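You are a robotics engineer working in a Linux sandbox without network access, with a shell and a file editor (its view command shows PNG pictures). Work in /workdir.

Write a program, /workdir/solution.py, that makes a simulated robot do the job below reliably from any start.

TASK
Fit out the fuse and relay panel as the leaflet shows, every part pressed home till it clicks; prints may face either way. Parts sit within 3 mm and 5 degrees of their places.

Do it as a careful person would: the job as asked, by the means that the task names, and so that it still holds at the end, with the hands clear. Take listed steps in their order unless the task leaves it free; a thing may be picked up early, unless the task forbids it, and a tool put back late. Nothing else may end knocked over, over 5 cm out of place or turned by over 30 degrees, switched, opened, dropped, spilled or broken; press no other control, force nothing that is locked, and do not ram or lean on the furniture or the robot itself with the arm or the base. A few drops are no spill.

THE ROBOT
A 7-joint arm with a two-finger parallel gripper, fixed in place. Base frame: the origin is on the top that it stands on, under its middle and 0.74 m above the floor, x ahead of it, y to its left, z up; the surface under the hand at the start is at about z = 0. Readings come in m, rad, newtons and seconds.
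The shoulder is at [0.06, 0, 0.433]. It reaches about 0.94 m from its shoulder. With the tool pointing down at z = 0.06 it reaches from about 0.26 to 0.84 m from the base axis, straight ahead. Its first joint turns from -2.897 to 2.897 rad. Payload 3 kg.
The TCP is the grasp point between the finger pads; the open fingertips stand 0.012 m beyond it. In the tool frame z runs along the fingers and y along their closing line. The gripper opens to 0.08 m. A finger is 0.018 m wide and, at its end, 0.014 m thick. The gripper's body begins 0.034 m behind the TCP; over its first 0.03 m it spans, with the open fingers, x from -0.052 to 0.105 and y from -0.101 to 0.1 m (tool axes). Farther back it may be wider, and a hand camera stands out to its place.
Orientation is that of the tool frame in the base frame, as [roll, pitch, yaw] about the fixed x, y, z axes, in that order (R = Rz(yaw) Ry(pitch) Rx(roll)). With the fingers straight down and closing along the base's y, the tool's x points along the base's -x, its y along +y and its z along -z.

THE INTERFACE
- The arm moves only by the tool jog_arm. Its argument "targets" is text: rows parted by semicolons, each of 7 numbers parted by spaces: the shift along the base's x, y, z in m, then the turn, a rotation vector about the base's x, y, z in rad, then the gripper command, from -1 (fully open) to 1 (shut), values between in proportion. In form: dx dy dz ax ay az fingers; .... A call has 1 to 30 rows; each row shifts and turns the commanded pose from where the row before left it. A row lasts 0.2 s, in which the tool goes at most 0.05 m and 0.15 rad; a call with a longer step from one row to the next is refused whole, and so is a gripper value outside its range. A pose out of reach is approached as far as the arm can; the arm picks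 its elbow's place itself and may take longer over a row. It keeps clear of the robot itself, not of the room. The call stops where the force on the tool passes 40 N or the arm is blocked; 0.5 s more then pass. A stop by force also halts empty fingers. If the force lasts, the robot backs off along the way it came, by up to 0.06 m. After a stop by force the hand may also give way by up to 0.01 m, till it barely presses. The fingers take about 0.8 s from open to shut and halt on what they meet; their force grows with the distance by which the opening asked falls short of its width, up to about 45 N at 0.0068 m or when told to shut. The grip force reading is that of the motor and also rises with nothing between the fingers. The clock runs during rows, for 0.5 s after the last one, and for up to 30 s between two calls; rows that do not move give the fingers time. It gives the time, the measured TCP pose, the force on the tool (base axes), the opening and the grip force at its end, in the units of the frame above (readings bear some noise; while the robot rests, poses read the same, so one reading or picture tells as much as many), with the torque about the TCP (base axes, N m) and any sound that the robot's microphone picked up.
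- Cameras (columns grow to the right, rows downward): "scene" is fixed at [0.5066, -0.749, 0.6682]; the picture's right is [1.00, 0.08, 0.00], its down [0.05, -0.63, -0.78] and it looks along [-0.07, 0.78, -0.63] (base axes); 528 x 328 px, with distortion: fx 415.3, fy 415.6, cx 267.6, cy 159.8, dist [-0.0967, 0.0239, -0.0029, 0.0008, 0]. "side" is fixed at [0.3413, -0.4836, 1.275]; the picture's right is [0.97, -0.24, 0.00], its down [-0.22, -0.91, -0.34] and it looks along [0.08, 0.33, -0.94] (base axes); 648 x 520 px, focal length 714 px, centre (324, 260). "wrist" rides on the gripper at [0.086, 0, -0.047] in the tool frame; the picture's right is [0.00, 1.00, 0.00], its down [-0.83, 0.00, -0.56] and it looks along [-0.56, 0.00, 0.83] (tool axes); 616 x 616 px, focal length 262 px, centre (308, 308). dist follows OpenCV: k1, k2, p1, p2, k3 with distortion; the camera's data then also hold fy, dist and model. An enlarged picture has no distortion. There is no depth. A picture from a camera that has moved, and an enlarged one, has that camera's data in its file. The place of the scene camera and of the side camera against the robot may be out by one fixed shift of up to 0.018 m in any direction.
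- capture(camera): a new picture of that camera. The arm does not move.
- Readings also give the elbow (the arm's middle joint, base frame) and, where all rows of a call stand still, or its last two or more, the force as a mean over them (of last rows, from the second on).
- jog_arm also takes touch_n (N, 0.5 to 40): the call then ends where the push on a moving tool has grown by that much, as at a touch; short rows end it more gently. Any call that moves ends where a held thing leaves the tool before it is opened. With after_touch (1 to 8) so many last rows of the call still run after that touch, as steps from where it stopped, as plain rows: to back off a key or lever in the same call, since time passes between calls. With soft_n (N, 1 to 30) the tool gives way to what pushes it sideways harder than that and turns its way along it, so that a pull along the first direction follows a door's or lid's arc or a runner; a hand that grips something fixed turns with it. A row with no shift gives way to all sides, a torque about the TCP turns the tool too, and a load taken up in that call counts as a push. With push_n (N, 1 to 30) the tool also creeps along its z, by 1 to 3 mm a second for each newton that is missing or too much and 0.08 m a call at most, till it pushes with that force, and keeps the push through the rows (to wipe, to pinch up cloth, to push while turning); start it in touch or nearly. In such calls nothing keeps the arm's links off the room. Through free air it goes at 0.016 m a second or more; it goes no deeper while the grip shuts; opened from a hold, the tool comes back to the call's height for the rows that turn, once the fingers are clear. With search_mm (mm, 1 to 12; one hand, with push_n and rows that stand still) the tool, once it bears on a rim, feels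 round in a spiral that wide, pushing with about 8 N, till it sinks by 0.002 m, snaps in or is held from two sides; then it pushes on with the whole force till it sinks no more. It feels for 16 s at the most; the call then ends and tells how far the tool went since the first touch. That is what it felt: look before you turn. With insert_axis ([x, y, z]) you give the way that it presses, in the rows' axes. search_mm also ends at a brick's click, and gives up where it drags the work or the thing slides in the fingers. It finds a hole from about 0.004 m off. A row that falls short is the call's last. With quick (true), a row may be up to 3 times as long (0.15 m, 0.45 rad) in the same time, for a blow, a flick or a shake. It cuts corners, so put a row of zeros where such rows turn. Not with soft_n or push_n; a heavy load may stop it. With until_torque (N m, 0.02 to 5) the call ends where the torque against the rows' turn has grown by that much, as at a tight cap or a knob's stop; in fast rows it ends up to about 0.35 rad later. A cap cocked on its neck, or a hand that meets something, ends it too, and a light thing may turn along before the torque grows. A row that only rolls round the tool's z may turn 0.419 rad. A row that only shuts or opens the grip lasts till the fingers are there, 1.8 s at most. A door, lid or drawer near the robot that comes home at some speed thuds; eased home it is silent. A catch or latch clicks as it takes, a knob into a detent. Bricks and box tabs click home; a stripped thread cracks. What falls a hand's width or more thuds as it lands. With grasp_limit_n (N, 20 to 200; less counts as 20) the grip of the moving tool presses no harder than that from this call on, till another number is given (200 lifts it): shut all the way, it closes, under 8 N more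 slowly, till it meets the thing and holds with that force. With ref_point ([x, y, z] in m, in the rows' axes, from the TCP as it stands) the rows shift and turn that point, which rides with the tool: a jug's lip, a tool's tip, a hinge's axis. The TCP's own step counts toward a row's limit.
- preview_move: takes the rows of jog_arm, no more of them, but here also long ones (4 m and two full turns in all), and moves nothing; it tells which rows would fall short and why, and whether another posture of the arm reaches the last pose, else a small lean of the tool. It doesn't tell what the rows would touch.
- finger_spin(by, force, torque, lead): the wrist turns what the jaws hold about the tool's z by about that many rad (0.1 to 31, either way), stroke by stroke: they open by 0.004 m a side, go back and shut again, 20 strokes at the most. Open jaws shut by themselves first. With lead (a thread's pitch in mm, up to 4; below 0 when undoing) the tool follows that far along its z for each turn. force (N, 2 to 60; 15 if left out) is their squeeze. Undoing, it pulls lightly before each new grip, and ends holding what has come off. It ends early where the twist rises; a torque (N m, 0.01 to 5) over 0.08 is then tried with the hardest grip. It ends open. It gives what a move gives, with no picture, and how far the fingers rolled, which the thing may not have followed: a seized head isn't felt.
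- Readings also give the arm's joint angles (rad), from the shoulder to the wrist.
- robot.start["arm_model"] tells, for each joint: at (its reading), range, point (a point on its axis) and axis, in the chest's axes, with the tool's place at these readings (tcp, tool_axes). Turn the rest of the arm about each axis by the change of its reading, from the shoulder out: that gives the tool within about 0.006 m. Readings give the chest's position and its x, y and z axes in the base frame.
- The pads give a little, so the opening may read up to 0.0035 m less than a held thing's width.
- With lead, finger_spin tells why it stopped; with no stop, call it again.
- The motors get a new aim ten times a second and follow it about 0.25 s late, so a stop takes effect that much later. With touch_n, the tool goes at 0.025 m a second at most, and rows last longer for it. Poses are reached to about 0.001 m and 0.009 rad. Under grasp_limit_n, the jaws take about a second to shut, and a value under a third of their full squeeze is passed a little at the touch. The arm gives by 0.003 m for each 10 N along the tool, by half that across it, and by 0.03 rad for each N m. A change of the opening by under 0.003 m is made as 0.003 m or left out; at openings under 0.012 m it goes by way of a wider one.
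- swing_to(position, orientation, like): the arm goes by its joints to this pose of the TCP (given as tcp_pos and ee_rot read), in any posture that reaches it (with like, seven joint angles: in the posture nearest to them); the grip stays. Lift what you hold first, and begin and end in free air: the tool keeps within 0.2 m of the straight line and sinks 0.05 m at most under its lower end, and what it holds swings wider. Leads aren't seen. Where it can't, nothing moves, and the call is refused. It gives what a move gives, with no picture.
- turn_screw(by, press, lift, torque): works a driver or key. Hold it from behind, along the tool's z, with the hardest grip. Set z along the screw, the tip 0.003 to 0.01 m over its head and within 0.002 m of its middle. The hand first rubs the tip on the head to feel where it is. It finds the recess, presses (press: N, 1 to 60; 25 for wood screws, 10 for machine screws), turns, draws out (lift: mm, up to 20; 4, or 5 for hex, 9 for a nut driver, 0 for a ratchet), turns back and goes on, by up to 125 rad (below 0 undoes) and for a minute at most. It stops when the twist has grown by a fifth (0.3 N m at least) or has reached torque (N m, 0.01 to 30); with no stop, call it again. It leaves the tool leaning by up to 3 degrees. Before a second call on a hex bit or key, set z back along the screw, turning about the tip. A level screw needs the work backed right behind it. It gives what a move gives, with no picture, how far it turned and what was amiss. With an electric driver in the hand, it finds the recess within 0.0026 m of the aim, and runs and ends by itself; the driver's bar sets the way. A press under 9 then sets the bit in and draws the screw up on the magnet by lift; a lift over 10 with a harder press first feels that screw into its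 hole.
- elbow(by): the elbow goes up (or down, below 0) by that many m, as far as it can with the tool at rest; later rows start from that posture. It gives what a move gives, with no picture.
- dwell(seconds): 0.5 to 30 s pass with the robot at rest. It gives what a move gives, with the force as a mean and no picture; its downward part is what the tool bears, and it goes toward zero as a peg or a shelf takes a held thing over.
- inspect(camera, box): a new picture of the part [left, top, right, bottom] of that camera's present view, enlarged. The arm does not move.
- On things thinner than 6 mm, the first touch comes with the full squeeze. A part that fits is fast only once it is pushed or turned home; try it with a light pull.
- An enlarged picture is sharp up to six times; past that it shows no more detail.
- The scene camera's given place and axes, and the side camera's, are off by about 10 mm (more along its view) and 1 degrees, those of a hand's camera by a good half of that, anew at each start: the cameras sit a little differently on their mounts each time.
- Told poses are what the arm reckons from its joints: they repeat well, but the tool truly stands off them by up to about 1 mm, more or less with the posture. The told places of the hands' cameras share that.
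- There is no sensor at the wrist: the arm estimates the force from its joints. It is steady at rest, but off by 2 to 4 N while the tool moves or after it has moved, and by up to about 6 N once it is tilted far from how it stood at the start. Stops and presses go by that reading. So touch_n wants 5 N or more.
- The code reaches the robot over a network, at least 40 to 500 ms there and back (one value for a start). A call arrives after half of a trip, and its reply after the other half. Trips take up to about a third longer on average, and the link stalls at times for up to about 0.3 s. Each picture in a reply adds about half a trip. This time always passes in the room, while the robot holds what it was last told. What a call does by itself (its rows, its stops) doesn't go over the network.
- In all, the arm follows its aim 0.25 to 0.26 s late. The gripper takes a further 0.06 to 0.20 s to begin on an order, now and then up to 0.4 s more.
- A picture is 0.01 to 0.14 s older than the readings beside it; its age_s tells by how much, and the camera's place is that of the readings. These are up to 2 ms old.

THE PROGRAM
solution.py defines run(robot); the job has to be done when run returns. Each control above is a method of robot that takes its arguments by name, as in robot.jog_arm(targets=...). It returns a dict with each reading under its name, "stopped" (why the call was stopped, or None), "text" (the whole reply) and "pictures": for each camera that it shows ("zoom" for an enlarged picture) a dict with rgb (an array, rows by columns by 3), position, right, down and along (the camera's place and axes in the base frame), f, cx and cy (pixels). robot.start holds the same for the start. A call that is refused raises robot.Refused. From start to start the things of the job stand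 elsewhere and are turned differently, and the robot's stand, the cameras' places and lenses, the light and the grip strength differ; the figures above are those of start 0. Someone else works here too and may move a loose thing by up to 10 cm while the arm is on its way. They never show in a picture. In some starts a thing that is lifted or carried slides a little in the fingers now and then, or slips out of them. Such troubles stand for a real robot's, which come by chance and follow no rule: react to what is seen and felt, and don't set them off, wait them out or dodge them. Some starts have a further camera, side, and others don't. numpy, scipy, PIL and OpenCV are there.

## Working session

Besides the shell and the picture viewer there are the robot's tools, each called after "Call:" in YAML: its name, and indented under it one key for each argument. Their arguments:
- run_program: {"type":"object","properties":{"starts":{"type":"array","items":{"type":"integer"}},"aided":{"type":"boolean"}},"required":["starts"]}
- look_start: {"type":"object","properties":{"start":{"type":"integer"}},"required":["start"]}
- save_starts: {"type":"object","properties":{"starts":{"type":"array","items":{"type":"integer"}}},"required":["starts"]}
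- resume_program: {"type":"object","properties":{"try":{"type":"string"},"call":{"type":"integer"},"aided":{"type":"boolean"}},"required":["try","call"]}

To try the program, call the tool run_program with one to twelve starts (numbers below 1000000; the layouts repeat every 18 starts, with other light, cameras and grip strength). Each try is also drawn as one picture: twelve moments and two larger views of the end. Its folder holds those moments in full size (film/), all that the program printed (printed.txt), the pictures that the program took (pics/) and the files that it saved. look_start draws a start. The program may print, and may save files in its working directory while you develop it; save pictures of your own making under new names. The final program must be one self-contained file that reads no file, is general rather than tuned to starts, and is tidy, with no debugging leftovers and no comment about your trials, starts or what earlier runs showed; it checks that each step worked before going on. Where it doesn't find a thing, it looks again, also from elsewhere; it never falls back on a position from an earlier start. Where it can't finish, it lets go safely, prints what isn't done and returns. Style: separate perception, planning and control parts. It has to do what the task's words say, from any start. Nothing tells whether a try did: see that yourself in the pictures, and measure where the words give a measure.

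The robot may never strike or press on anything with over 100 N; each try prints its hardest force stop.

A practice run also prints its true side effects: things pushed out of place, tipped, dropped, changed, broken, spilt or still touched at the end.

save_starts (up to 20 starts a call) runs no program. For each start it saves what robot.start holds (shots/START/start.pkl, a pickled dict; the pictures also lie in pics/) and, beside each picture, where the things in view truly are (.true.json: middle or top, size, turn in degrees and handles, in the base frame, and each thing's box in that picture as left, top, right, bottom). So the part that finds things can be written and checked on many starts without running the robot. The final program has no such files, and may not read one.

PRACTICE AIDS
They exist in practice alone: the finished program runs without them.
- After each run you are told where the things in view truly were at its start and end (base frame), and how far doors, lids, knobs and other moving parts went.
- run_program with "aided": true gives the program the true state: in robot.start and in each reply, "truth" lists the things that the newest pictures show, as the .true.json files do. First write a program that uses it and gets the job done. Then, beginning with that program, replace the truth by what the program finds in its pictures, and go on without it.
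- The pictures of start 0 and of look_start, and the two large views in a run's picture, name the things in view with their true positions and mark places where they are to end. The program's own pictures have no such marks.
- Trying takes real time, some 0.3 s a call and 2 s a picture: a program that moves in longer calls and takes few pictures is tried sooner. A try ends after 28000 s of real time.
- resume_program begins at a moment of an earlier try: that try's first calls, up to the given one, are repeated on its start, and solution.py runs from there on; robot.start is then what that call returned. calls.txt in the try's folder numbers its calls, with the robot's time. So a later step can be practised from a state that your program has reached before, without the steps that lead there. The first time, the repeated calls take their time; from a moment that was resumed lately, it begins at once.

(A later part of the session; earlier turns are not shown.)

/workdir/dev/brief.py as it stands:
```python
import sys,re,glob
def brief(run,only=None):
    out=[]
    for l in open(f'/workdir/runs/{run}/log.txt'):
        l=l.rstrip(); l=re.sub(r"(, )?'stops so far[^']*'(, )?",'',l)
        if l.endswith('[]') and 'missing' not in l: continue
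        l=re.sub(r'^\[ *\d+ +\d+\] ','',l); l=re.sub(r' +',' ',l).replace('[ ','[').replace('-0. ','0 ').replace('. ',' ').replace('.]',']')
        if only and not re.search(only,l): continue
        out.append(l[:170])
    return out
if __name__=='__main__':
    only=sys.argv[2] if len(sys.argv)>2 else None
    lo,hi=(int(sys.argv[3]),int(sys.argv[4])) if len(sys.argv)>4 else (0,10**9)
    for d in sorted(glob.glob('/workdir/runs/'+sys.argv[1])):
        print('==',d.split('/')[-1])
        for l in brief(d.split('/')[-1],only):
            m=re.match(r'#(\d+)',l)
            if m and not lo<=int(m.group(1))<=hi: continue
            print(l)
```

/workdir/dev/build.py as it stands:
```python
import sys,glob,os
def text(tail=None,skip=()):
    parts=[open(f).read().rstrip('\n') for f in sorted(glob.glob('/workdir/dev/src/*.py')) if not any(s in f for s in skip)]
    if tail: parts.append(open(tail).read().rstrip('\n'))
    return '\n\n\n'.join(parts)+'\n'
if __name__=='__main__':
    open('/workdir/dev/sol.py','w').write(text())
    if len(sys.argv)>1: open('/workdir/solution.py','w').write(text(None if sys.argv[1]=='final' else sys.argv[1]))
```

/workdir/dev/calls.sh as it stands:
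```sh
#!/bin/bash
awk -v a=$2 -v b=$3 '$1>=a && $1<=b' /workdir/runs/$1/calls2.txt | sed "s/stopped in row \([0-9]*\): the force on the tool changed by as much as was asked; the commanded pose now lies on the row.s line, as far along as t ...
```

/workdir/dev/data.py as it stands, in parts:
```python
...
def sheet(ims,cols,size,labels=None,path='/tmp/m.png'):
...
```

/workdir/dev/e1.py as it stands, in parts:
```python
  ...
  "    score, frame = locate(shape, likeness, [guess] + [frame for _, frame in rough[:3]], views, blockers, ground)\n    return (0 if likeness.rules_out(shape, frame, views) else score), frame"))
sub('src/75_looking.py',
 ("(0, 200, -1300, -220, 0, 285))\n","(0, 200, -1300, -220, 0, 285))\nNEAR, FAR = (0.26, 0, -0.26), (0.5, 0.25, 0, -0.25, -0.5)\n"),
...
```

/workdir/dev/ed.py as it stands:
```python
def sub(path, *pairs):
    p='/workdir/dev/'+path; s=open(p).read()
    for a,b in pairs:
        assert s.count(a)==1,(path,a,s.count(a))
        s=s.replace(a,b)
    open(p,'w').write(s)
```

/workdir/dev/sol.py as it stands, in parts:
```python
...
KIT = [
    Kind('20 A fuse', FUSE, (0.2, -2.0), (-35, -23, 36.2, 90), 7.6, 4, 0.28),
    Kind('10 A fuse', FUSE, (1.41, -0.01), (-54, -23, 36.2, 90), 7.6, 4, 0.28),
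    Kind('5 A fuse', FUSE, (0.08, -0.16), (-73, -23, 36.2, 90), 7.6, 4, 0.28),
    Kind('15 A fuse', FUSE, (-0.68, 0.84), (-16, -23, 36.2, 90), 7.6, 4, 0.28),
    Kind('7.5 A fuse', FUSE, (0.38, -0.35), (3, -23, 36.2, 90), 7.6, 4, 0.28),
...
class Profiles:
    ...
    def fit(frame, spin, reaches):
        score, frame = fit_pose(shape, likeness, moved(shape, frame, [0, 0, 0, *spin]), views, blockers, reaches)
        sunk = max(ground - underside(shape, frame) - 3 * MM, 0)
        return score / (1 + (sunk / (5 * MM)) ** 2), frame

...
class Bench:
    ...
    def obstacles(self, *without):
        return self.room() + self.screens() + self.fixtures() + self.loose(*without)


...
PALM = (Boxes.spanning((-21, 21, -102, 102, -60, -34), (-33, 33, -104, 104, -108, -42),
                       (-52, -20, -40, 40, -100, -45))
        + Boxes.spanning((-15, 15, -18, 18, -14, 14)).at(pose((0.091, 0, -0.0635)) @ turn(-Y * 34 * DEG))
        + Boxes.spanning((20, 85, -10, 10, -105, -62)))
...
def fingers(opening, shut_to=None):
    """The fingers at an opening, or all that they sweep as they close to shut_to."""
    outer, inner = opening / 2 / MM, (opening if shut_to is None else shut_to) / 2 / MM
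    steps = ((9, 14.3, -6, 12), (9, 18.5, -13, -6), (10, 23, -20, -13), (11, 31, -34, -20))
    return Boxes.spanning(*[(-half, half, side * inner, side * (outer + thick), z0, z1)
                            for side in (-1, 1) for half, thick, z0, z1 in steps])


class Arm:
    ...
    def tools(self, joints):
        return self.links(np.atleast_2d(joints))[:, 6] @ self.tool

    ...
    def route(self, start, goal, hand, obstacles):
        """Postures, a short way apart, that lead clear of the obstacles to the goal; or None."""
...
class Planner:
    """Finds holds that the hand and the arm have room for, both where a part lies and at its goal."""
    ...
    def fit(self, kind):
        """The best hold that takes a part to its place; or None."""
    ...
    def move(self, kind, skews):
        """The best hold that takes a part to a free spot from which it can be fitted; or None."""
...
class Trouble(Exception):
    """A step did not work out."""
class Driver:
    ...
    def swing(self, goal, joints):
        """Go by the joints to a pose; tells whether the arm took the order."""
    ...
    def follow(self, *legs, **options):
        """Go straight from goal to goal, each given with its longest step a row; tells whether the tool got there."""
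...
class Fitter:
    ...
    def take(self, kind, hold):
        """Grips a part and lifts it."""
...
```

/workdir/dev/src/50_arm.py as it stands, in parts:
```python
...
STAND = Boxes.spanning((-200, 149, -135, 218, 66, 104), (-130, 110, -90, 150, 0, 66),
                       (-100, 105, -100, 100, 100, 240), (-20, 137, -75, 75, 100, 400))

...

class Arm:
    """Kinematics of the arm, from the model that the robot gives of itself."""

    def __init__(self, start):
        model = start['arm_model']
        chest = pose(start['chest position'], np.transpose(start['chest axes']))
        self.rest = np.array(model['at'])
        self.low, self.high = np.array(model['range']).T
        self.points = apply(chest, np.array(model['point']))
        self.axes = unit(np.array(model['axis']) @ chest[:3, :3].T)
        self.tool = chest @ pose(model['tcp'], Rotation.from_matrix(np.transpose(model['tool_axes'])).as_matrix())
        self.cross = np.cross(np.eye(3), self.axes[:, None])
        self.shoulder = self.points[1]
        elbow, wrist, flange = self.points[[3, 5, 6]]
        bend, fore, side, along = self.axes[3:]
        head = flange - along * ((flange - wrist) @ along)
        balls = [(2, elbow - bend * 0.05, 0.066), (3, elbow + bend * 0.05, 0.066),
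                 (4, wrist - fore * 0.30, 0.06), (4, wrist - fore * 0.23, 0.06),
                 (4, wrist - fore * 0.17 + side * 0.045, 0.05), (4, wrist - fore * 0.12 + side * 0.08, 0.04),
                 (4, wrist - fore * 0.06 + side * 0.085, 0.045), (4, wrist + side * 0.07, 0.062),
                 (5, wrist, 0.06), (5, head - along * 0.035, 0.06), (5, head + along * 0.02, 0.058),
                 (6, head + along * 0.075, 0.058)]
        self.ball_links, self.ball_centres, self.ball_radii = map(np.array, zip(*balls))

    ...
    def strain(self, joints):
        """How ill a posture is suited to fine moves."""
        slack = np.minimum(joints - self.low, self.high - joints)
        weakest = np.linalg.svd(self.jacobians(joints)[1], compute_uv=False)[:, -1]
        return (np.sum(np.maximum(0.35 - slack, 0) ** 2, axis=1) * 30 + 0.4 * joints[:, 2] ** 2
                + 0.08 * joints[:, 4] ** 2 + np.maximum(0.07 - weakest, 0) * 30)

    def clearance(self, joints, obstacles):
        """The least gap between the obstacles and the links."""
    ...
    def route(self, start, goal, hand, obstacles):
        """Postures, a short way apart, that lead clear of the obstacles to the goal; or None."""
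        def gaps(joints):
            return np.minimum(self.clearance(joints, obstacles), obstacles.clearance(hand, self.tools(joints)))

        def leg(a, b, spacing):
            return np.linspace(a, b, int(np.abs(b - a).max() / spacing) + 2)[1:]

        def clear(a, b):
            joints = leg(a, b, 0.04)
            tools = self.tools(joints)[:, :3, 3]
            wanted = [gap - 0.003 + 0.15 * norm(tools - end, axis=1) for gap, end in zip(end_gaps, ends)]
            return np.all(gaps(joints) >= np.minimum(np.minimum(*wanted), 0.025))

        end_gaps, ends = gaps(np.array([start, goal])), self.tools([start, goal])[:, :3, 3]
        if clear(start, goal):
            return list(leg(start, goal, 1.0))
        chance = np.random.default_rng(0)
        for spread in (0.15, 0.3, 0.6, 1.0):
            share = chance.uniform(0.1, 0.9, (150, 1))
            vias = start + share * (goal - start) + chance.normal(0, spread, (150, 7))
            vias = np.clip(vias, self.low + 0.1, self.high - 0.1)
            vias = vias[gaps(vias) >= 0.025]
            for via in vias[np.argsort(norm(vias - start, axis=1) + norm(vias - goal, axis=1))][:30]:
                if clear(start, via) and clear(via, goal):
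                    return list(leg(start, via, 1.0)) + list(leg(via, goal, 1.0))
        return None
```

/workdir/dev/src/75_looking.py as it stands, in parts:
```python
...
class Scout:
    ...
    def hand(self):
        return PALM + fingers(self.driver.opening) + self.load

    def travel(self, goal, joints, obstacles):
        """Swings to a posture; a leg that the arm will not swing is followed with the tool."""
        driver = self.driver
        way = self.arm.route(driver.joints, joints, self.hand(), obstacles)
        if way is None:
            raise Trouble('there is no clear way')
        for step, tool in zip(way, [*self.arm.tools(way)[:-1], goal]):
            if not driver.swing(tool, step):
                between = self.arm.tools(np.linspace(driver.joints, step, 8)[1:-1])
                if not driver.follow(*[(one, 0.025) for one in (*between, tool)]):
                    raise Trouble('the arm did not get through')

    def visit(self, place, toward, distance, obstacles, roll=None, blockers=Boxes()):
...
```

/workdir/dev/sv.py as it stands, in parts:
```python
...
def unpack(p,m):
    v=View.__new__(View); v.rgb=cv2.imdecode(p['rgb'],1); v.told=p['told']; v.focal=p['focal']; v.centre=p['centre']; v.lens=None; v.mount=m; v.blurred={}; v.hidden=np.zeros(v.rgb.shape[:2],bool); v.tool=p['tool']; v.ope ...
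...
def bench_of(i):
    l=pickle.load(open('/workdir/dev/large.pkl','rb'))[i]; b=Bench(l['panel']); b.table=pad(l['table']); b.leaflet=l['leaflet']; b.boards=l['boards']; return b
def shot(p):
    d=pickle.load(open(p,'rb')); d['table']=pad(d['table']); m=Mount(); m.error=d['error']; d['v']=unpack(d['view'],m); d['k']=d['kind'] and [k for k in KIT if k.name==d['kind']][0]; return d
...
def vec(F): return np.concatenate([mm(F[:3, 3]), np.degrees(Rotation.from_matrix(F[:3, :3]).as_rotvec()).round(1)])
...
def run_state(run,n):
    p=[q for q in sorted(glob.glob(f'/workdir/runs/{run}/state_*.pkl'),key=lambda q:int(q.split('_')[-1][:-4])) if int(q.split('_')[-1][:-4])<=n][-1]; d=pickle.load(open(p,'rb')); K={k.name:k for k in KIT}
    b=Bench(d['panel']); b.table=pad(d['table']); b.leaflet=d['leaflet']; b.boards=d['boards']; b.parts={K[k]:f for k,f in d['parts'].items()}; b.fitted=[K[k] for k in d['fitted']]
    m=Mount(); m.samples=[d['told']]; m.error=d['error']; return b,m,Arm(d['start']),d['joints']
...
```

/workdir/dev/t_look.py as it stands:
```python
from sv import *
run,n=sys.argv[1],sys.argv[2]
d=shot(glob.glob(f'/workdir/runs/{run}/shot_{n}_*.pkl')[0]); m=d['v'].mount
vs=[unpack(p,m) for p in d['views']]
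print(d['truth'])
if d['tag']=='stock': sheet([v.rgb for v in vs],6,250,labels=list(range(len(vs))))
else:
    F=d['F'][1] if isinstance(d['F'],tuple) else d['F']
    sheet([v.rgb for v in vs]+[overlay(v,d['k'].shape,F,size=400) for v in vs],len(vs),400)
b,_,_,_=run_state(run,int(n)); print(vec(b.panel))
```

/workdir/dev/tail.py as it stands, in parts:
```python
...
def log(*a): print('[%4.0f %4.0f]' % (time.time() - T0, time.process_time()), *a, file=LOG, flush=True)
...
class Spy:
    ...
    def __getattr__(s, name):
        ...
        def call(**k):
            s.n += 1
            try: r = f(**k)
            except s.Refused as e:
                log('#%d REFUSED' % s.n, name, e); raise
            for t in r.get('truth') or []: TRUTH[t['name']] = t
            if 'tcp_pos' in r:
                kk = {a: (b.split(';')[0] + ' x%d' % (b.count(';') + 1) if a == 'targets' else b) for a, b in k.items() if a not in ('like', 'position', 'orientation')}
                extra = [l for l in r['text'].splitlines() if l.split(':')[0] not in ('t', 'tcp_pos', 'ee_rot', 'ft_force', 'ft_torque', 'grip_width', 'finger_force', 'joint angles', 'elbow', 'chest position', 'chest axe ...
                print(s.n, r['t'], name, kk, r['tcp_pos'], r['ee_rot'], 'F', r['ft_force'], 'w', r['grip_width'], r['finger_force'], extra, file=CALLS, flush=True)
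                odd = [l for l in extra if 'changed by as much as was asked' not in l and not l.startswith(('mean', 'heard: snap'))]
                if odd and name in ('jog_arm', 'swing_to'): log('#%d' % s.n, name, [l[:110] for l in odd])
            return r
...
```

```bash
cd /workdir/dev; python3 brief.py '028_start70' '.' 470 700
```

```text
== 028_start70
#470 enter [-0.8 -0.2 0.6] F11
#477 DONE 30 A fuse
#477 press 0.6 F16c
#486 examine fuse cover True 0.07 [-263 260.3 10.2] [-0.07 0 1 ] err [18.1 49.3 -4.8] tilt 4/4
#486 take fuse cover FIT cost 0.8 lean 0->4 closing [0 1 0] [-0.3 0 13.7]
#492 sight 0.09 [0 -1.1 0 ] -0.0
#493 down 0.0 [-0.3 0.2 -1.2 -0.1 -0.1 -0.1]
#495 took 32.5 of 33.0
#497 panel [0 -0.5 0.1 0 0 0 ]
#499 held False [-2.9 0 -0.5] [0 1.3 0 ] err [52.3 -0.5 -0.2] tilt 0/1
#500 enter [0.1 0.5 0.6] F11
#511 press TROUBLE the fuse cover did not go home
#511 press 2.5 F25 2.4 F30 2.4 F36 2.4 F36 2.4 F35
#519 examine fuse cover True 0.19 [-44 -22.2 45 ] [0 0 1] err [34.1 0.8 0 ] tilt 0/2
#519 take fuse cover FIT cost 0.7 lean 0->0 closing [0 1 0] [0 0 16.5]
#523 sight 0.17 [-0.3 -0.7 0 ] -0.3
#524 down 0.0 [-0.3 -0.1 -0.4 -0.1 0.2 -0.2]
#526 took 32.5 of 33.0
#528 panel [0 -0.4 0 0 0 0 ]
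#530 held False [-1.8 0 -0.5] [-0.1 0.1 -0.2] err [33.3 -0.1 0.6] tilt 0/2
#531 enter [0.5 0.2 -0.7] F7
#542 press TROUBLE the fuse cover did not go home
#542 press 1.9 F28 1.8 F33 1.8 F36 1.8 F36 1.8 F36
#550 examine fuse cover True 0.22 [-44.1 -21.9 45 ] [0 0 1] err [15 0.1 0 ] tilt 0/2
#550 take fuse cover FIT cost 0.7 lean 0->0 closing [0 -1 -0] [0 0 16.5]
#556 sight 0.14 [-0.3 -0.6 0 ] -0.1
#557 down 0.0 [0 0.1 -0.3 -0.2 -0.2 0 ]
#559 took 32.5 of 33.0
#561 panel [0 -0.1 0.2 0 0 0 ]
#563 enter [-0.1 -0.3 -1.1] F9
#574 press TROUBLE the fuse cover did not go home
#574 press 1.4 F23 1.4 F28 1.3 F33 1.3 F33 1.3 F33
#583 examine fuse cover True 0.26 [-40.6 -22.4 45.9] [0.03 0 1 ] err [-0.5 -0.4 -0.1] tilt 2/2
#583 slide fuse cover lean 0 [-50 -10 0]
#587 sight 0.36 [0 0.1 0 ] -0.0
#592 slid to [-90.6 -32.4 45.9]
#600 examine fuse cover True 0.11 [-79.9 -24 45 ] [0 0 1] err [-28.8 0 -1 ] tilt 0/2
#600 take fuse cover FIT cost 0.7 lean 0->0 closing [0 1 0] [0 0 16.5]
#604 sight 0.10 [0.1 -0.4 0 ] -0.4
#605 down 0.0 [-0.1 -0.4 -0.7 0 0 -0.2]
#607 took 32.5 of 33.0
#609 panel [-0.1 -0.5 0.1 0 0 0 ]
#612 jog_arm ['the tool went since the first touch: [-0.0035, -0.0016, -0.0093]', 'stopped in row 1: it sank and bears again, or is held from two sides; the commanded pos
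#614 jog_arm ['the tool went since the first touch: [-0.0046, -0.0005, -0.0018]']
#615 enter ![0 -0.1 12.4] F1 S[-3 -1.5 3.1] F1 ![-2.5 -1.2 3.1] F4 S[-6.6 -1.7 1.1] F9 [-7 -2.1 1.1] F20
#623 jog_arm ['stopped in row 3: the force on the tool passed its limit at 43 N (the readings are from after the stop); the c']
#624 jog_arm ['stopped in row 14: the force on the tool passed its limit at 42 N (the readings are from after the stop); the ']
#625 jog_arm ['stopped in row 14: the force on the tool passed its limit at 41 N (the readings are from after the stop); the ']
#626 press TROUBLE the fuse cover did not go home
#626 press 5.4 F33 5.3 F39 !5.8 F29 !5.9 F1 !5.9 F5
#634 examine fuse cover True 0.36 [-6.4 -24.5 51.6] [0.07 0 1 ] err [-1.3 0.5 0.6] tilt 4/4
#634 take fuse cover FIT cost 0.8 lean 0->4 closing [0 1 0] [0.2 0 12.4]
#638 sight 0.34 [0.1 -0.7 0 ] -0.1
#639 down 0.0 [-0.1 -0.1 -0.8 0.2 0 0.1]
#641 took 32.5 of 33.0
#643 panel [0.2 -0.6 0.2 0 0 0 ]
#645 enter [0.4 0.2 -0.7] F12
#652 DONE fuse cover
#652 press -0.3 F20c
#664 examine starter relay True 0.54 [276.2 94.9 10 ] [0 1 0] err [-1.4 0.6 0 ] tilt 90/90
#664 take starter relay move cost 3.6 lean 15->15 closing [0 0 1] [-4.5 4.7 9.5]
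#669 sight 0.56 [0.2 0.8 0 ] -0.2
#670 down 0.3 [0.2 0 1 -0.1 -0.2 -0.2]
#672 took 36.7 of 37.0
#678 set down [50 -200 10]
#686 examine starter relay True 0.59 [50.4 -199.4 10 ] [0 1 0] err [-1.2 0.8 0 ] tilt 90/90
#686 take starter relay FIT cost 0.9 lean 52->38 closing [1 0 0] [0 5.3 21.5]
#691 sight 0.71 [-0.4 -0.5 0 ] 0.1
#692 down 0.3 [-1 0.7 0.6 0 0 0.1]
#694 took 23.4 of 24.0
#699 panel [0 0 0 0 0 0]
end 978 462552
```

```bash
cd /workdir/dev; python3 brief.py '028_start67' '.' 780 890; bash calls.sh 028_start67 790 798 330; python3 brief.py '028_start69' '.' 480 640
```

```text
== 028_start67
#786 examine diode block True 0.59 [199.1 -161 6.5] [0 1 -0] err [-1.1 0.9 -0.9] tilt 90/90
#786 take diode block FIT cost 2.4 lean 44->46 closing [1 0 -0] [0 9.2 30.5]
#792 sight 0.76 [0.1 0 0 ] 0.0
#793 down 1.3 [-1.2 0.2 0.5 0 0.2 0 ]
#795 took 17.2 of 18.0
#796 swing_to ['stopped: the held thing left the tool; the commanded pose is now the measured one']
#796 travel TROUBLE a swing was stopped
#804 examine diode block False 0.06 [199.2 -161 6.5] [0 1 -0] err [3 -49.1 -0.9] tilt 90/90
#844 stock 2 missing [] off []
#851 examine diode block True 0.62 [199.4 -104.3 6.5] [0 1 -0] err [-0.1 0.2 -0.9] tilt 90/90
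#851 take diode block move cost 0.9 lean 0->0 closing [1 0 0] [0 6.3 12.5]
#855 sight 0.70 [-0.3 0.9 0 ] -0.0
#856 down 1.8 [0 -1.2 0.8 -0.1 0 0 ]
#858 jog_arm ['heard: thud', 'stopped in row 7: the held thing left the tool; the commanded pose is now the measured one']
#859 take TROUBLE the diode block slipped
#867 examine diode block True 0.26 [221.2 -113 14.8] [0.31 0.95 0 ] err [-4.3 0.6 5.4] tilt 90/90
#867 take diode block move cost 1.3 lean 18->0 closing [1 0 0] [0 6.2 12.5]
#871 sight 0.19 [-0.2 -0.3 0 ] 2.3
#872 down -0.4 [-0.6 0.9 -0.7 0 -0.1 0.2]
#875 take TROUBLE the fingers did not close on the diode block
#882 examine diode block True 0.47 [218.2 -112.2 9 ] [-1 0 -0] err [-1.1 1.4 -0.4] tilt 90/90
#882 take diode block move cost 0.7 lean 0->0 closing [0 -1 -0] [-3.8 0 12.5]
#888 sight 0.56 [0.4 -1.1 0 ] 0.0
#889 down 1.4 [0.1 0 0.8 0.1 -0.1 0 ]
end 982 470968
790 1264.2 swing_to {} [0.5852, 0.1586, 0.125] [-3.14, -0.772, 0.719] F [-2.9, 2.2, 1.3] w 0.0254 0.0 []
791 1266.0 {'0 0 -0.010833 0 0 0 0.375000 x6'} [0.5856, 0.1585, 0.0602] [3.141, -0.772, 0.723] F [0.2, 0.2, 0.9] w 0.0254 0.0 []
793 1270.1 {'0.000009 0 -0.004444 0 0 0.000019 0.375000 x18', 'touch_n': 6} [0.5853, 0.1579, 0.0155] [3.141, -0.772, 0.723] F [-0.8, 1.7, 1.9] w 0.0254 0.0 ["STOP 17"]
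794 1271.2 {'0 0 0 0 0 0 1.000000 x1', 'grasp_limit_n': 200} [0.5853, 0.1579, 0.0156] [3.141, -0.772, 0.723] F [-0.7, 1.7, 2.2] w 0.0172 26.6 []
795 1273.2 {'0 0 0.005000 0 0 0 1.000000 x7'} [0.5852, 0.1582, 0.1258] [-3.14, -0.759, 0.721] F [-3.5, 0.9, 2.1] w 0.0172 27.1 []
796 1275.2 swing_to {} [0.545, 0.1975, 0.1184] [2.632, -0.55, 1.805] F [-2.1, 2.7, -1.0] w 0.0 19.0 ['stopped: the held thing left the tool; the commanded pose is now the measured one']
797 1276.0 {'0 0 0 0 0 0 1.000000 x1'} [0.545, 0.1975, 0.1183] [2.633, -0.55, 1.805] F [-2.0, 2.6, -1.1] w 0.0 19.4 []
798 1278.3 swing_to {} [0.6142, 0.2762, 0.1461] [2.417, -0.023, -2.92] F [0.0, 0.5, 1.5] w 0.0 19.3 []
== 028_start69
#484 DONE starter relay
#484 press -1.0 F15c
#494 examine lamp relay True 0.43 [173.9 70.8 10 ] [0 1 0] err [-0.9 0.2 0.1] tilt 90/90
#494 take lamp relay move cost 0.7 lean 0->0 closing [1 0 0] [0 2.8 14.5]
#499 sight 0.54 [0.1 -0.2 0 ] 0.0
#500 down 0.1 [0.3 0.6 0.8 -0.1 0 0.1]
#501 jog_arm ['stopped in row 1: the force on the tool passed its limit at 40 N (the readings are from after the stop); the c']
#503 take TROUBLE the fingers did not close on the lamp relay
#512 examine lamp relay True 0.43 [174.3 70.5 10 ] [0 1 0] err [-0.4 0.1 0.1] tilt 90/90
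#512 take lamp relay move cost 0.7 lean 0->0 closing [-1 0 -0] [0 2.8 15 ]
#516 sight 0.35 [0 0.4 0 ] 0.0
#517 down 0.1 [0.2 -0.2 0.8 0 0.2 0.1]
#519 took 23.6 of 24.0
#524 set down [-50 -200 10]
#531 examine lamp relay True 0.44 [-49.9 -199.7 10 ] [0 1 0] err [-1.1 -0.3 0.1] tilt 90/90
#531 take lamp relay FIT cost 3.8 lean 44->46 closing [1 0 -0] [0 5.7 38.5]
#535 sight 0.64 [0 0.1 0 ] 0.1
#536 down 0.2 [-1.3 -0.1 0.3 0.1 0 -0.2]
#538 took 22.8 of 24.0
#543 panel [0 0 0 0 0 0]
#545 held False [0.2 0.1 -0.8] [5.1 -0.3 -0.3] err [-0.8 -0.3 1.5] tilt 0/1
#546 enter [-1 -0.3 -0.1] F9
#553 DONE lamp relay
#553 press -1.0 F15c
#563 examine flasher unit True 0.33 [243.2 2.2 17.9] [-0.97 0.14 -0.18] err [-0.5 0 0.8] tilt 100/100
#563 take flasher unit move cost 1.3 lean 31->19 closing [0 1 0] [-2.7 0 19 ]
#567 sight 0.08 [-0.5 1 0 ] -2.7
#568 down 0.0 [-1.1 -0.1 -0.5 0.1 0 -0.1]
#571 take TROUBLE the fingers did not close on the flasher unit
#579 examine flasher unit False 0.09 [242.9 1.2 17.9] [-0.97 0.14 -0.18] err [24.1 70.2 5.8] tilt 100/90
#616 stock 2 missing [] off []
#622 examine flasher unit True 0.29 [311.3 34.3 13 ] [-1 0 -0] err [-0.4 -0.2 0.1] tilt 90/90
#622 take flasher unit FIT cost 1.6 lean 44->46 closing [0 1 -0] [-2.7 0 38 ]
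#626 sight 0.28 [0.4 0.3 0 ] 0.8
#627 down 0.4 [-1.3 0.7 0.3 0.2 0 -0.1]
#629 took 25.2 of 26.0
#634 panel [0 0 0 0 0 0]
#636 held False [-1.2 0.1 -0.8] [0 3.1 0 ] err [-0.3 -0.1 1.1] tilt 0/1
#638 jog_arm ['the tool went since the first touch: [0.0013, 0.001, 0.0002]', 'stopped in row 1: it sank and bears again, or is held from two sides; the commanded pose is
#639 enter ![-0.4 0.3 4.3] F1 S[-2.2 0.7 -4.2] F2 [-2.2 0.9 -4.1] F0
end 787 470304
```

```bash
cd /workdir/dev; OMP_NUM_THREADS=1 python3 t_look.py 028_start70 486; python3 brief.py '02[678]*' 'examine fuse cover|held.*err|DONE fuse cover' | grep -E 'cover|==' | cut -c1-140
```

```text
{'name': 'fuse cover', 'centre': [0.218, 0.391, 0.015], 'size': [0.121, 0.033, 0.02], 'yaw': 69.0, 'tilt': 4, 'foot_top_z': [0.0, 0.029]}
[499.1 180.   -0.    0.    0.   -0. ]
== 026_start1
#367 examine fuse cover True 0.14 [-9.3 118.5 10 ] [0 0 1] err [-0.2 -0.3 0 ] tilt 0/0
#386 DONE fuse cover
== 026_start2
#77 examine fuse cover True 0.18 [42.5 -82.4 14.2] [0.03 -0.15 0.99] err [0.6 -0.9 -0.5] tilt 9/10
#408 examine fuse cover True 0.17 [1.8 -160 10 ] [0 0 1] err [-0.5 -0.3 0.3] tilt 0/0
#428 DONE fuse cover
== 026_start3
#541 examine fuse cover True 0.17 [-308.2 172.5 10 ] [0 0 1] err [-0.3 0.8 -0.2] tilt 0/0
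#562 DONE fuse cover
== 026_start4
#398 examine fuse cover True 0.17 [-319.5 58.1 15.5] [-0.07 -0.06 1 ] err [-0.1 0.9 -0.6] tilt 6/6
#419 examine fuse cover True 0.24 [98.6 -159.5 10 ] [0 0 1] err [0.5 1 -0.1] tilt 0/0
#450 examine fuse cover True 0.28 [-23.5 -26.2 45 ] [0 0 1] err [0.7 -0.2 -2.1] tilt 0/0
#469 DONE fuse cover
== 026_start6
#423 examine fuse cover True 0.15 [7 81.8 14.3] [0.02 0.16 0.99] err [0.9 0.5 -0.7] tilt 9/10
#438 examine fuse cover True 0.18 [7.6 87.3 10 ] [0 0 1] err [0.2 1.1 -0.1] tilt 0/0
#463 examine fuse cover True 0.16 [-256.1 83.8 10 ] [0 0 1] err [0 0.7 -0.1] tilt 0/0
#483 examine fuse cover True 0.16 [-258.9 86.2 10 ] [0 0 1] err [-0.2 0.3 -0.1] tilt 0/0
#504 DONE fuse cover
== 026_start7
#363 examine fuse cover True 0.18 [-114.5 137.9 10 ] [0 0 1] err [-0.5 0.8 0 ] tilt 0/0
#379 examine fuse cover True 0.15 [-171.4 101.6 10 ] [0 0 1] err [-0.3 0.4 0 ] tilt 0/0
#411 examine fuse cover True 0.35 [-22.2 -19.2 47 ] [-0.02 -0.09 1 ] err [0 0.7 0.1] tilt 5/6
#430 DONE fuse cover
== 027_start54
#355 examine fuse cover True 0.18 [-203.8 49.1 18 ] [0 0 1] err [0.1 0.2 -0.1] tilt 0/0
#375 DONE fuse cover
== 027_start59
#386 examine fuse cover True 0.19 [-98.1 -258.4 10 ] [0 0 1] err [0.8 -0.4 -0.5] tilt 0/0
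#405 DONE fuse cover
== 027_start62
#396 examine fuse cover True 0.18 [-262.2 141.2 10 ] [0 0 1] err [0.2 0.2 -0.1] tilt 0/0
#416 DONE fuse cover
== 027_start63
#358 examine fuse cover True 0.18 [-381.9 71.7 14.8] [-0.08 -0.04 1 ] err [-0.3 -0.5 -1.3] tilt 5/5
#379 DONE fuse cover
== 027_start64
#413 examine fuse cover True 0.16 [-15.9 -178.3 10 ] [0 0 1] err [-0.2 0.6 -0.2] tilt 0/0
#433 DONE fuse cover
== 027_start65
#424 examine fuse cover True 0.16 [-275.8 123.6 14.4] [-0.06 0.13 0.99] err [0.3 -0.6 -0.9] tilt 8/8
#445 DONE fuse cover
== 028_start66
#396 examine fuse cover True 0.16 [-359.5 -19.7 14.9] [-0.07 -0.05 1 ] err [0.5 -0.7 -0.3] tilt 5/5
#416 DONE fuse cover
== 028_start67
#488 examine fuse cover True 0.21 [-59.4 126.5 10 ] [0 0 1] err [-1.8 0.8 -0.4] tilt 0/0
#510 DONE fuse cover
== 028_start68
#828 examine fuse cover True 0.18 [-89.1 -149.1 10 ] [0 0 1] err [-0.7 0.3 0.4] tilt 0/0
#847 examine fuse cover False 0.05 [-88.7 -149.6 10 ] [0 0 1] err [4.8 44 0.4] tilt 0/180
#893 examine fuse cover True 0.12 [-45.1 -155.1 10 ] [0 0 1] err [-0.7 0.4 0.4] tilt 0/180
#912 examine fuse cover True 0.11 [-45.1 -153.6 10 ] [0 0 1] err [-0.3 0.4 0.4] tilt 0/180
#946 examine fuse cover True 0.13 [-45 -154.9 10 ] [0 0 1] err [-0.6 0.3 0.4] tilt 0/180
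#962 examine fuse cover True 0.12 [-45 -155.1 10 ] [0 0 1] err [-0.8 0.3 0.4] tilt 0/180
#983 examine fuse cover True 0.14 [50 -198.8 10 ] [0 0 1] err [-0.6 0.3 0.4] tilt 0/180
#1059 examine fuse cover True 0.08 [-298.4 -25.3 10 ] [0 0 1] err [173.3 348.5 0.4] tilt 0/180
#1075 examine fuse cover True 0.11 [-298.7 -24.4 10 ] [0 0 1] err [174.2 348.9 0.4] tilt 0/180
#1095 examine fuse cover True 0.12 [-299.2 -24.9 8.9] [0.01 -0.09 1 ] err [173.7 349.4 -0.7] tilt 5/180
#1117 examine fuse cover False 0.06 [-298.2 -26.1 8.9] [0.01 -0.09 1 ] err [172.5 348.3 -0.7] tilt 5/180
#1163 examine fuse cover False 0.00 [16.1 32.9 52.4] [0.01 0.21 0.98] err [231.2 34 42.7] tilt 12/180
#1171 examine fuse cover False 0.00 [-59.6 34.8 53.5] [-0.02 -0.02 1 ] err [233.2 109.7 43.9] tilt 1/180
#1179 examine fuse cover False 0.00 [38.7 -40.6 42.9] [-0.04 -0.16 0.99] err [157.6 11.5 33.3] tilt 9/180
#1258 examine fuse cover True 0.12 [-265.6 -9.7 12.7] [-0.05 0.07 1 ] err [188.8 315.7 3.1] tilt 5/180
#1271 examine fuse cover True 0.12 [-265.6 -9.4 10 ] [0 0 1] err [189.1 315.7 0.4] tilt 0/180
== 028_start69
#408 examine fuse cover True 0.22 [-225.3 -85 18 ] [0 0 1] err [-0.6 0.4 0.1] tilt 0/0
#428 DONE fuse cover
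== 028_start70
#486 examine fuse cover True 0.07 [-263 260.3 10.2] [-0.07 0 1 ] err [18.1 49.3 -4.8] tilt 4/4
#519 examine fuse cover True 0.19 [-44 -22.2 45 ] [0 0 1] err [34.1 0.8 0 ] tilt 0/2
#550 examine fuse cover True 0.22 [-44.1 -21.9 45 ] [0 0 1] err [15 0.1 0 ] tilt 0/2
#583 examine fuse cover True 0.26 [-40.6 -22.4 45.9] [0.03 0 1 ] err [-0.5 -0.4 -0.1] tilt 2/2
#600 examine fuse cover True 0.11 [-79.9 -24 45 ] [0 0 1] err [-28.8 0 -1 ] tilt 0/2
#634 examine fuse cover True 0.36 [-6.4 -24.5 51.6] [0.07 0 1 ] err [-1.3 0.5 0.6] tilt 4/4
#652 DONE fuse cover
== 028_start71
```

View /tmp/m.png

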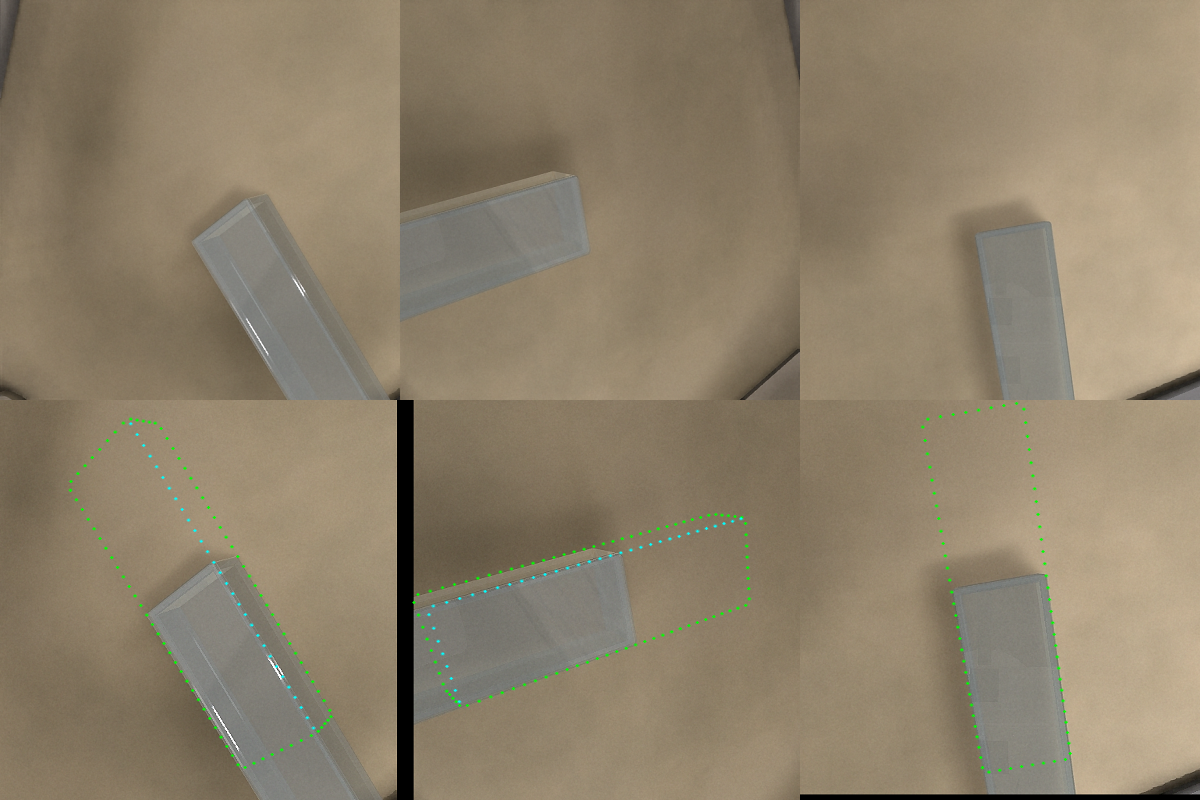

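```bash
cd /workdir/dev; bash calls.sh 028_start67 284 294 260; grep -n "REFUSED" ../runs/02[678]_start*/log.txt | grep -v start71 | cut -c1-130; python3 - <<'E'
from sv import *
for i in range(18):
    b=bench_of(i); print(i, vec(b.panel), None if b.leaflet is None else vec(inv(b.panel)@b.leaflet))
b,m,arm,q=run_state('028_start71',100)
print(arm.points, arm.axes, arm.low, arm.high, arm.rest)
E
```

```text
285 412.5 {'-0.000122 0.000003 -0.004444 0 0 -0.000321 0.347500 x18', 'touch_n': 6} [0.2451, 0.1981, 0.0131] [3.138, -0.004, -0.564] F [-1.7, -0.3, 1.3] w 0.0262 0.0 ["STOP 15"]
286 413.4 {'0 0 0 0 0 0 1.000000 x1', 'grasp_limit_n': 200} [0.2451, 0.1981, 0.0131] [3.138, -0.004, -0.572] F [-2.7, -0.8, 1.3] w 0.0182 27.3 []
287 415.4 {'0 0 0.005000 0 0 0 1.000000 x7'} [0.2456, 0.1987, 0.1226] [-3.14, 0.004, -0.574] F [-2.0, 0.7, -0.6] w 0.0182 26.8 []
289 417.6 {'0.019742 0.013552 -0.002920 0.024051 -0.037436 -0.002389 1.000000 x7'} [0.4065, 0.2407, 0.1168] [-3.004, -0.196, -0.576] F [-0.4, -0.9, 0.7] w 0.0182 26.5 []
291 420.4 {'0.021707 0.010495 -0.001577 0.030479 -0.042516 0.003211 1.000000 x11'} [0.5406, 0.177, 0.1238] [-3.129, -0.248, -0.588] F [-1.9, 0.2, -2.1] w 0.0182 27.3 []
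293 423.3 {'0.012787 0.016844 -0.007623 0.075587 -0.048880 0.027050 1.000000 x15'} [0.6472, 0.1215, 0.1291] [-3.068, -0.293, -0.639] F [-2.2, -1.3, -0.9] w 0.0182 27.5 ['out of reach, approached as far as the arm can: row 11 (row 11: joint 5, 6 at its end (1 i
294 424.1 {'0 0 0 0 0 0 1.000000 x1'} [0.6476, 0.122, 0.1286] [-3.068, -0.293, -0.639] F [-2.8, -1.1, -0.5] w 0.0182 27.0 []
../runs/026_start1/log.txt:122:[ 882   56] #442 REFUSED swing_to it found no way there; nothing moved
../runs/026_start1/log.txt:160:[1094   65] #562 REFUSED swing_to it found no way there; nothing moved
../runs/026_start3/log.txt:57:[ 564   47] #252 REFUSED swing_to it found no way there; nothing moved
../runs/026_start3/log.txt:58:[ 568   47] #254 REFUSED swing_to it found no way there; nothing moved
../runs/026_start3/log.txt:59:[ 572   47] #256 REFUSED swing_to it found no way there; nothing moved
../runs/026_start3/log.txt:94:[ 842   54] #377 REFUSED swing_to it found no way there; nothing moved
../runs/026_start4/log.txt:160:[1232   65] #584 REFUSED swing_to it found no way there; nothing moved
../runs/028_start67/log.txt:34:[ 415   36] #167 REFUSED swing_to it found no way there; nothing moved
../runs/028_start67/log.txt:58:[ 691   62] #288 REFUSED swing_to it found no way there; nothing moved
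../runs/028_start67/log.txt:59:[ 696   62] #290 REFUSED swing_to it found no way there; nothing moved
../runs/028_start67/log.txt:60:[ 702   62] #292 REFUSED swing_to it found no way there; nothing moved
../runs/028_start67/log.txt:73:[ 797   67] #333 REFUSED swing_to it found no way there; nothing moved
../runs/028_start67/log.txt:74:[ 802   67] #335 REFUSED swing_to it found no way there; nothing moved
../runs/028_start67/log.txt:75:[ 808   67] #337 REFUSED swing_to it found no way there; nothing moved
../runs/028_start68/log.txt:241:[3292  275] #1222 REFUSED swing_to it found no way there; nothing moved
../runs/028_start70/log.txt:77:[ 746   47] #302 REFUSED swing_to it found no way there; nothing moved
../runs/028_start70/log.txt:78:[ 752   47] #304 REFUSED swing_to it found no way there; nothing moved
../runs/028_start70/log.txt:79:[ 760   47] #306 REFUSED swing_to it found no way there; nothing moved
0 [516.5 -49.   -0.3   0.    0.  -45. ] [-84.8 171.4   0.1  -0.1   0.   -7.1]
1 [400.3 329.5  -0.2   0.    0.    0. ] [  3.1 189.7   0.7  -0.1   0.1  -0.2]
2 [ 552.1  156.1    0.2   -0.    -0.  -134.7] [ 70.2 192.7   3.5  -0.2   0.   -0.2]
3 [450.8 280.7  -0.2   0.    0.   -0.2] [ -3.9 178.    1.4  -0.1  -0.   -2.8]
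4 [ 550.3  -29.4   -0.3   -0.    -0.  -179.9] [-57.9 164.6   0.7  -0.1   0.1   4. ]
5 [449.9 278.8   0.1   0.    0.    0. ] [-135.1  139.     0.5   -0.2   -0.    -4.9]
6 [516.3 -48.5  -0.2   0.    0.  -44.9] [-99.  162.1   1.2  -0.1   0.1  -1.9]
7 [500.1 330.    0.2   0.    0.    0. ] [-50.3 191.3   1.   -0.   -0.   -0.4]
8 [ 280.2 -400.1   -0.4   -0.    -0.   -90.1] [ 50.6 162.6   0.5  -0.1  -0.2   0.2]
9 [ 517.5 -119.9   -0.7    0.     0.   -44.9] [-87.7 146.5  -0.2  -0.2  -0.   -9.2]
10 [549.3 329.1  -0.1   0.    0.    0. ] [ 10.2 175.7   1.7  -0.2   0.1   6.6]
11 [500.4 280.4   0.9   0.    0.    0.1] [ 34.6 174.7   2.8  -0.2   0.    4.7]
12 [ 330.6 -400.3   -0.2    0.     0.   -89.9] [  4.6 174.1   2.1  -0.1   0.1  -4.6]
13 [400.  330.8  -0.2   0.    0.    0.1] [  0.1 187.2   2.4  -0.1   0.    0.6]
14 [ 279.  -400.2   -0.4   -0.    -0.   -90. ] [-18.  176.4   0.7  -0.1  -0.1   3.7]
15 [ 480.3  296.4   -0.4   -0.    -0.  -135.2] [ 91.2 192.2   0.7  -0.2   0.2   2.8]
16 [500.8 179.1  -0.2   0.    0.   -0.3] [134.2 167.2   1.9  -0.3  -0.1   0.2]
17 [349.6 279.1   0.    0.    0.    0.2] [ 15.3 182.2   0.9  -0.1   0.1  -1.1]
[[ 0.06  -0.     0.433]
 [ 0.06  -0.     0.433]
 [ 0.045 -0.023  0.748]
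 [ 0.086  0.049  0.755]
 [ 0.242  0.316  0.512]
 [ 0.242  0.316  0.512]
 [ 0.286  0.392  0.405]] [[ 0.     0.     1.   ]
 [-0.837  0.548  0.   ]
 [-0.047 -0.071  0.996]
 [-0.867  0.499 -0.005]
 [ 0.322  0.553 -0.769]
 [-0.864  0.504  0.   ]
 [-0.     0.    -1.   ]] [-2.862 -1.728 -2.862  0.105 -2.862 -0.576 -3.648] [2.862 1.728 2.862 3.037 2.862 3.124 2.077] [ 0.991 -0.085  0.058  2.532  0.008  0.694  1.042]
```

```bash
cd /workdir/dev; python3 brief.py '028_start67' '.' 272 345;  OMP_NUM_THREADS=1 python3 - <<'E'
from sv import *
for run,n,name in (('028_start67',283,'15'),('028_start70',298,'15'),('026_start3',248,'15')):
    b,m,arm,q=run_state(run,n)
    k=[k for k in KIT if k not in b.fitted][0]; P=Planner(arm,b,q); h=P.fit(k) or P.move(k,(0,15))
    print(run,k.name,h.rest is None); print(h.take.joints,h.leave.joints)
    way=arm.route(h.take.joints,h.leave.joints,PALM+fingers(0.02),b.obstacles(k))
    for w in way: print('  ',w,vec(arm.tools(w)[0]))
E
```

```text
== 028_start67
#272 stock 2 missing [] off []
#278 examine 15 A fuse True 0.79 [-153.3 -131.9 2.3] [0 1 0.04] err [-0.2 0.3 -0.2] tilt 88/87
#278 take 15 A fuse move cost 1.7 lean 0->0 closing [1 0 0] [0 10.4 6.9]
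#284 sight 0.65 [-1.1 0 0 ] -0.2
#285 down 1.5 [0.4 -0.1 0.8 -0.2 0.2 -0.3]
#287 took 18.2 of 19.1
#288 REFUSED swing_to it found no way there; nothing moved
#290 REFUSED swing_to it found no way there; nothing moved
#292 REFUSED swing_to it found no way there; nothing moved
#293 jog_arm ['out of reach, approached as far as the arm can: row 11 (row 11: joint 5, 6 at its end (1 is at the shoulder); ']
#293 travel TROUBLE the arm did not get through
#301 set down
#309 examine 15 A fuse True 0.71 [-155 -132.1 2.3] [0 1 0.04] err [-0.9 0.1 -0.2] tilt 88/87
#309 slide 15 A fuse lean 36 [20 -10 0]
#313 sight 0.65 [1.1 0.8 0 ] -0.7
#317 slid to [-135 -142.2 2.3]
#323 examine 15 A fuse True 0.70 [-134.4 -143 2.3] [0 1 0.04] err [-1.3 0.2 -0.2] tilt 88/87
#323 take 15 A fuse move cost 1.7 lean 0->0 closing [1 0 0] [0 10.4 6.9]
#329 sight 0.63 [-0.6 0 0 ] -0.2
#330 down 1.5 [0 0.5 0.8 0 0.2 -0.2]
#332 took 18.2 of 19.1
#333 REFUSED swing_to it found no way there; nothing moved
#335 REFUSED swing_to it found no way there; nothing moved
#337 REFUSED swing_to it found no way there; nothing moved
#338 jog_arm ['out of reach, approached as far as the arm can: row 11 (row 11: joint 5, 6 at its end (1 is at the shoulder); ']
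#338 travel TROUBLE the arm did not get through
#345 set down
end 982 470968
028_start67 15 A fuse False
[ 0.971  0.405 -0.332  2.599 -2.453 -0.204  0.551] [ 0.168  0.565 -0.     2.192 -0.     0.384 -2.408]
   [ 0.703  0.458 -0.222  2.463 -1.636 -0.008 -0.435] [ 399.9  254.5  117.3 -166.6   47.5  -19.6]
   [ 0.436  0.512 -0.111  2.328 -0.818  0.188 -1.422] [541.6 188.7 125.7 168.3 -50.2  22.4]
   [ 0.168  0.565 -0.     2.192 -0.     0.384 -2.408] [599.5  91.1 123.4 172.8 -50.3   0. ]
028_start70 15 A fuse False
[ 1.027  0.45  -0.419  2.475 -2.514 -0.306  0.07 ] [-0.113  0.557 -0.     2.205 -0.     0.38  -2.44 ]
   [ 0.647  0.486 -0.279  2.385 -1.676 -0.077 -0.767] [ 450.2  234.   127.1 -171.2   23.4  -22.9]
   [ 0.267  0.521 -0.14   2.295 -0.838  0.151 -1.603] [587.5  98.2 133.9 167.3 -48.6  24.8]
   [-0.113  0.557 -0.     2.205 -0.     0.38  -2.44 ] [ 600.7  -61.7  124.6 -165.2   71.4   -0. ]
026_start3 5 A fuse False
[ 1.228  0.474 -0.452  2.448 -2.473 -0.328 -0.448] [-0.004  0.59   0.197  2.162 -0.275  0.412 -3.355]
   [ 0.817  0.513 -0.236  2.353 -1.74  -0.081 -1.417] [ 391.4  314.4  120.  -166.4  -56.4  -24. ]
   [ 0.407  0.551 -0.02   2.257 -1.008  0.165 -2.386] [541.1 242.2 125.1 163.   52.2  21.9]
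   [-0.004  0.59   0.197  2.162 -0.275  0.412 -3.355] [ 600.1  120.5  123.6 -171.3  -55.4   -0. ]
```

```bash
cd /workdir/dev; python3 - <<'E'
from ed import sub
sub('src/50_arm.py',
("(-100, 105, -100, 100, 100, 240), (-20, 137, -75, 75, 100, 400))",
 "(-100, 105, -100, 100, 100, 240), (-20, 137, -75, 75, 100, 400), (-190, -130, 140, 200, 100, 1100))"),
("""        self.shoulder = self.points[1]
""","""        self.shoulder, self.refused = self.points[1], []
"""),
("""        bend, fore, side, along = self.axes[3:]
""","""        upper, bend, fore, side, along = self.axes[2:]
"""),
("""        balls = [(2, elbow - bend * 0.05, 0.066), (3, elbow + bend * 0.05, 0.066),
""","""        balls = [(2, self.shoulder + upper * 0.23, 0.065), (2, elbow - bend * 0.05, 0.066), (3, elbow + bend * 0.05, 0.066),
"""),
('''        """How ill a posture is suited to fine moves."""
''','''        """How ill a posture is suited to fine moves, or how like one that the arm did not take."""
'''),
("""                + 0.08 * joints[:, 4] ** 2 + np.maximum(0.07 - weakest, 0) * 30)
""","""                + 0.08 * joints[:, 4] ** 2 + np.maximum(0.07 - weakest, 0) * 30
                + sum(3 * np.exp(-norm(joints - other, axis=1) / 0.6) for other in self.refused))
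"""),
('''        """Postures, a short way apart, that lead clear of the obstacles to the goal; or None."""''',
 '''        """Postures that lead clear of the obstacles to the goal, which is the last of them; or None."""'''),
("""        def leg(a, b, spacing):
            return np.linspace(a, b, int(np.abs(b - a).max() / spacing) + 2)[1:]

        def clear(a, b):
            joints = leg(a, b, 0.04)
""","""        def clear(a, b):
            joints = steps_between(a, b, 0.04)
"""),
("            return list(leg(start, goal, 1.0))\n","            return [goal]\n"),
("                    return list(leg(start, via, 1.0)) + list(leg(via, goal, 1.0))\n","                    return [via, goal]\n"),
("""class Arm:
""","""def steps_between(start, goal, spacing):
    \"\"\"Postures on the straight way from one to another, up to and with the last.\"\"\"
    return np.linspace(start, goal, int(np.abs(goal - start).max() / spacing) + 2)[1:]


class Arm:
"""))
sub('src/75_looking.py',
('''        """Swings to a posture; a leg that the arm will not swing is followed with the tool."""
        driver = self.driver
        way = self.arm.route(driver.joints, joints, self.hand(), obstacles)
        if way is None:
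            raise Trouble('there is no clear way')
        for step, tool in zip(way, [*self.arm.tools(way)[:-1], goal]):
            if not driver.swing(tool, step):
                between = self.arm.tools(np.linspace(driver.joints, step, 8)[1:-1])
                if not driver.follow(*[(one, 0.025) for one in (*between, tool)]):
                    raise Trouble('the arm did not get through')
''','''        """Goes to a posture in short swings, none of which ends with the wrist straight.

        A leg that the arm will not swing is followed with the tool.
        """
        driver, arm = self.driver, self.arm
        stops = arm.route(driver.joints, joints, self.hand(), obstacles)
        if stops is None:
            raise Trouble('there is no clear way')
        for stop, tool in zip(stops, [*arm.tools(stops)[:-1], goal]):
            for step in steps_between(driver.joints, stop, 1.0)[:-1]:
                if abs(step[5]) > 0.12:
                    driver.swing(arm.tools(step)[0], step)
            if not driver.swing(tool, stop):
                between = arm.tools(steps_between(driver.joints, stop, 0.15))[:-1]
                if not driver.follow(*[(one, 0.025) for one in (*between, tool)]):
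                    arm.refused.append(joints)
                    raise Trouble('the arm did not get through')
'''))
sub('tail.py',("'w', r['grip_width'], r['finger_force'], extra,","'w', r['grip_width'], r['finger_force'], 'q', r['joint angles'], np.round(k.get('like', 0), 2).tolist(), extra,"),
 ("log('#%d REFUSED' % s.n, name, e); raise","log('#%d REFUSED' % s.n, name, np.round(k.get('like', 0), 2), e); raise"))
E
python3 build.py; OMP_NUM_THREADS=1 python3 t_plan.py 17 1 13 3 5 7
```

```text
17 M1.7    M3.9    M1.7    M3.3    M1.7    ------- F1.4/15 M1.1    M0.7    F1.3/52 F1.8/50 M1.3    M1.8    8s
      30 A fuse NONE [-22. 258.   2.] [-0.    1.    0.04]
 1 ------- F4.6/44 M1.7    F3.8/52 M3.9    F3.8/52 F1.2/ 0 M0.9    M3.3    M0.7    M0.7    M4.2    M1.9    8s
      20 A fuse NONE [126. 296.  10.] [0.   1.   0.04]
13 F4.5/44 M1.7    F5.3/47 M2.6    M3.9    M2.6    F2.5/15 M4.1    M0.8    M0.7    M0.8    M2.0    M1.8    9s
 3 M1.7    ------- M1.7    M3.9    M2.8    M1.7    F1.0/ 0 M0.8    M0.7    M1.4    F1.9/47 F3.0/44 M3.4    8s
      10 A fuse NONE [339. 236.  10.] [-0.    1.    0.04]
 5 M2.6    M1.7    M1.7    M3.9    M2.9    M4.3    F1.8/30 M2.3    M1.0    F1.4/44 M0.7    M2.1    M1.8    9s
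 7 ------- F4.8/52 M4.4    F3.5/52 M3.4    M1.7    ------- M1.2    M0.7    M3.0    M0.7    M6.0    M5.1    11s
      20 A fuse NONE [150. 225.   3.] [0.   1.   0.04]
      fuse cover NONE [386. 468.  10.] [ 0. -0.  1.]
      diode block closing [0. 0. 1.] lean 42 6.0
```

```bash
cd /workdir/dev; OMP_NUM_THREADS=1 python3 - <<'E'
from sv import *
ims=[]
for run,n in (('028_start68',828),('028_start68',912),('028_start68',983),('028_start69',408)):
    d=shot(glob.glob(f'/workdir/runs/{run}/shot_{n}_*.pkl')[0]); m=d['v'].mount
    ims+=[unpack(p,m).rgb for p in d['views']]
sheet(ims,3,460)
E
```

```text
(no output)
```

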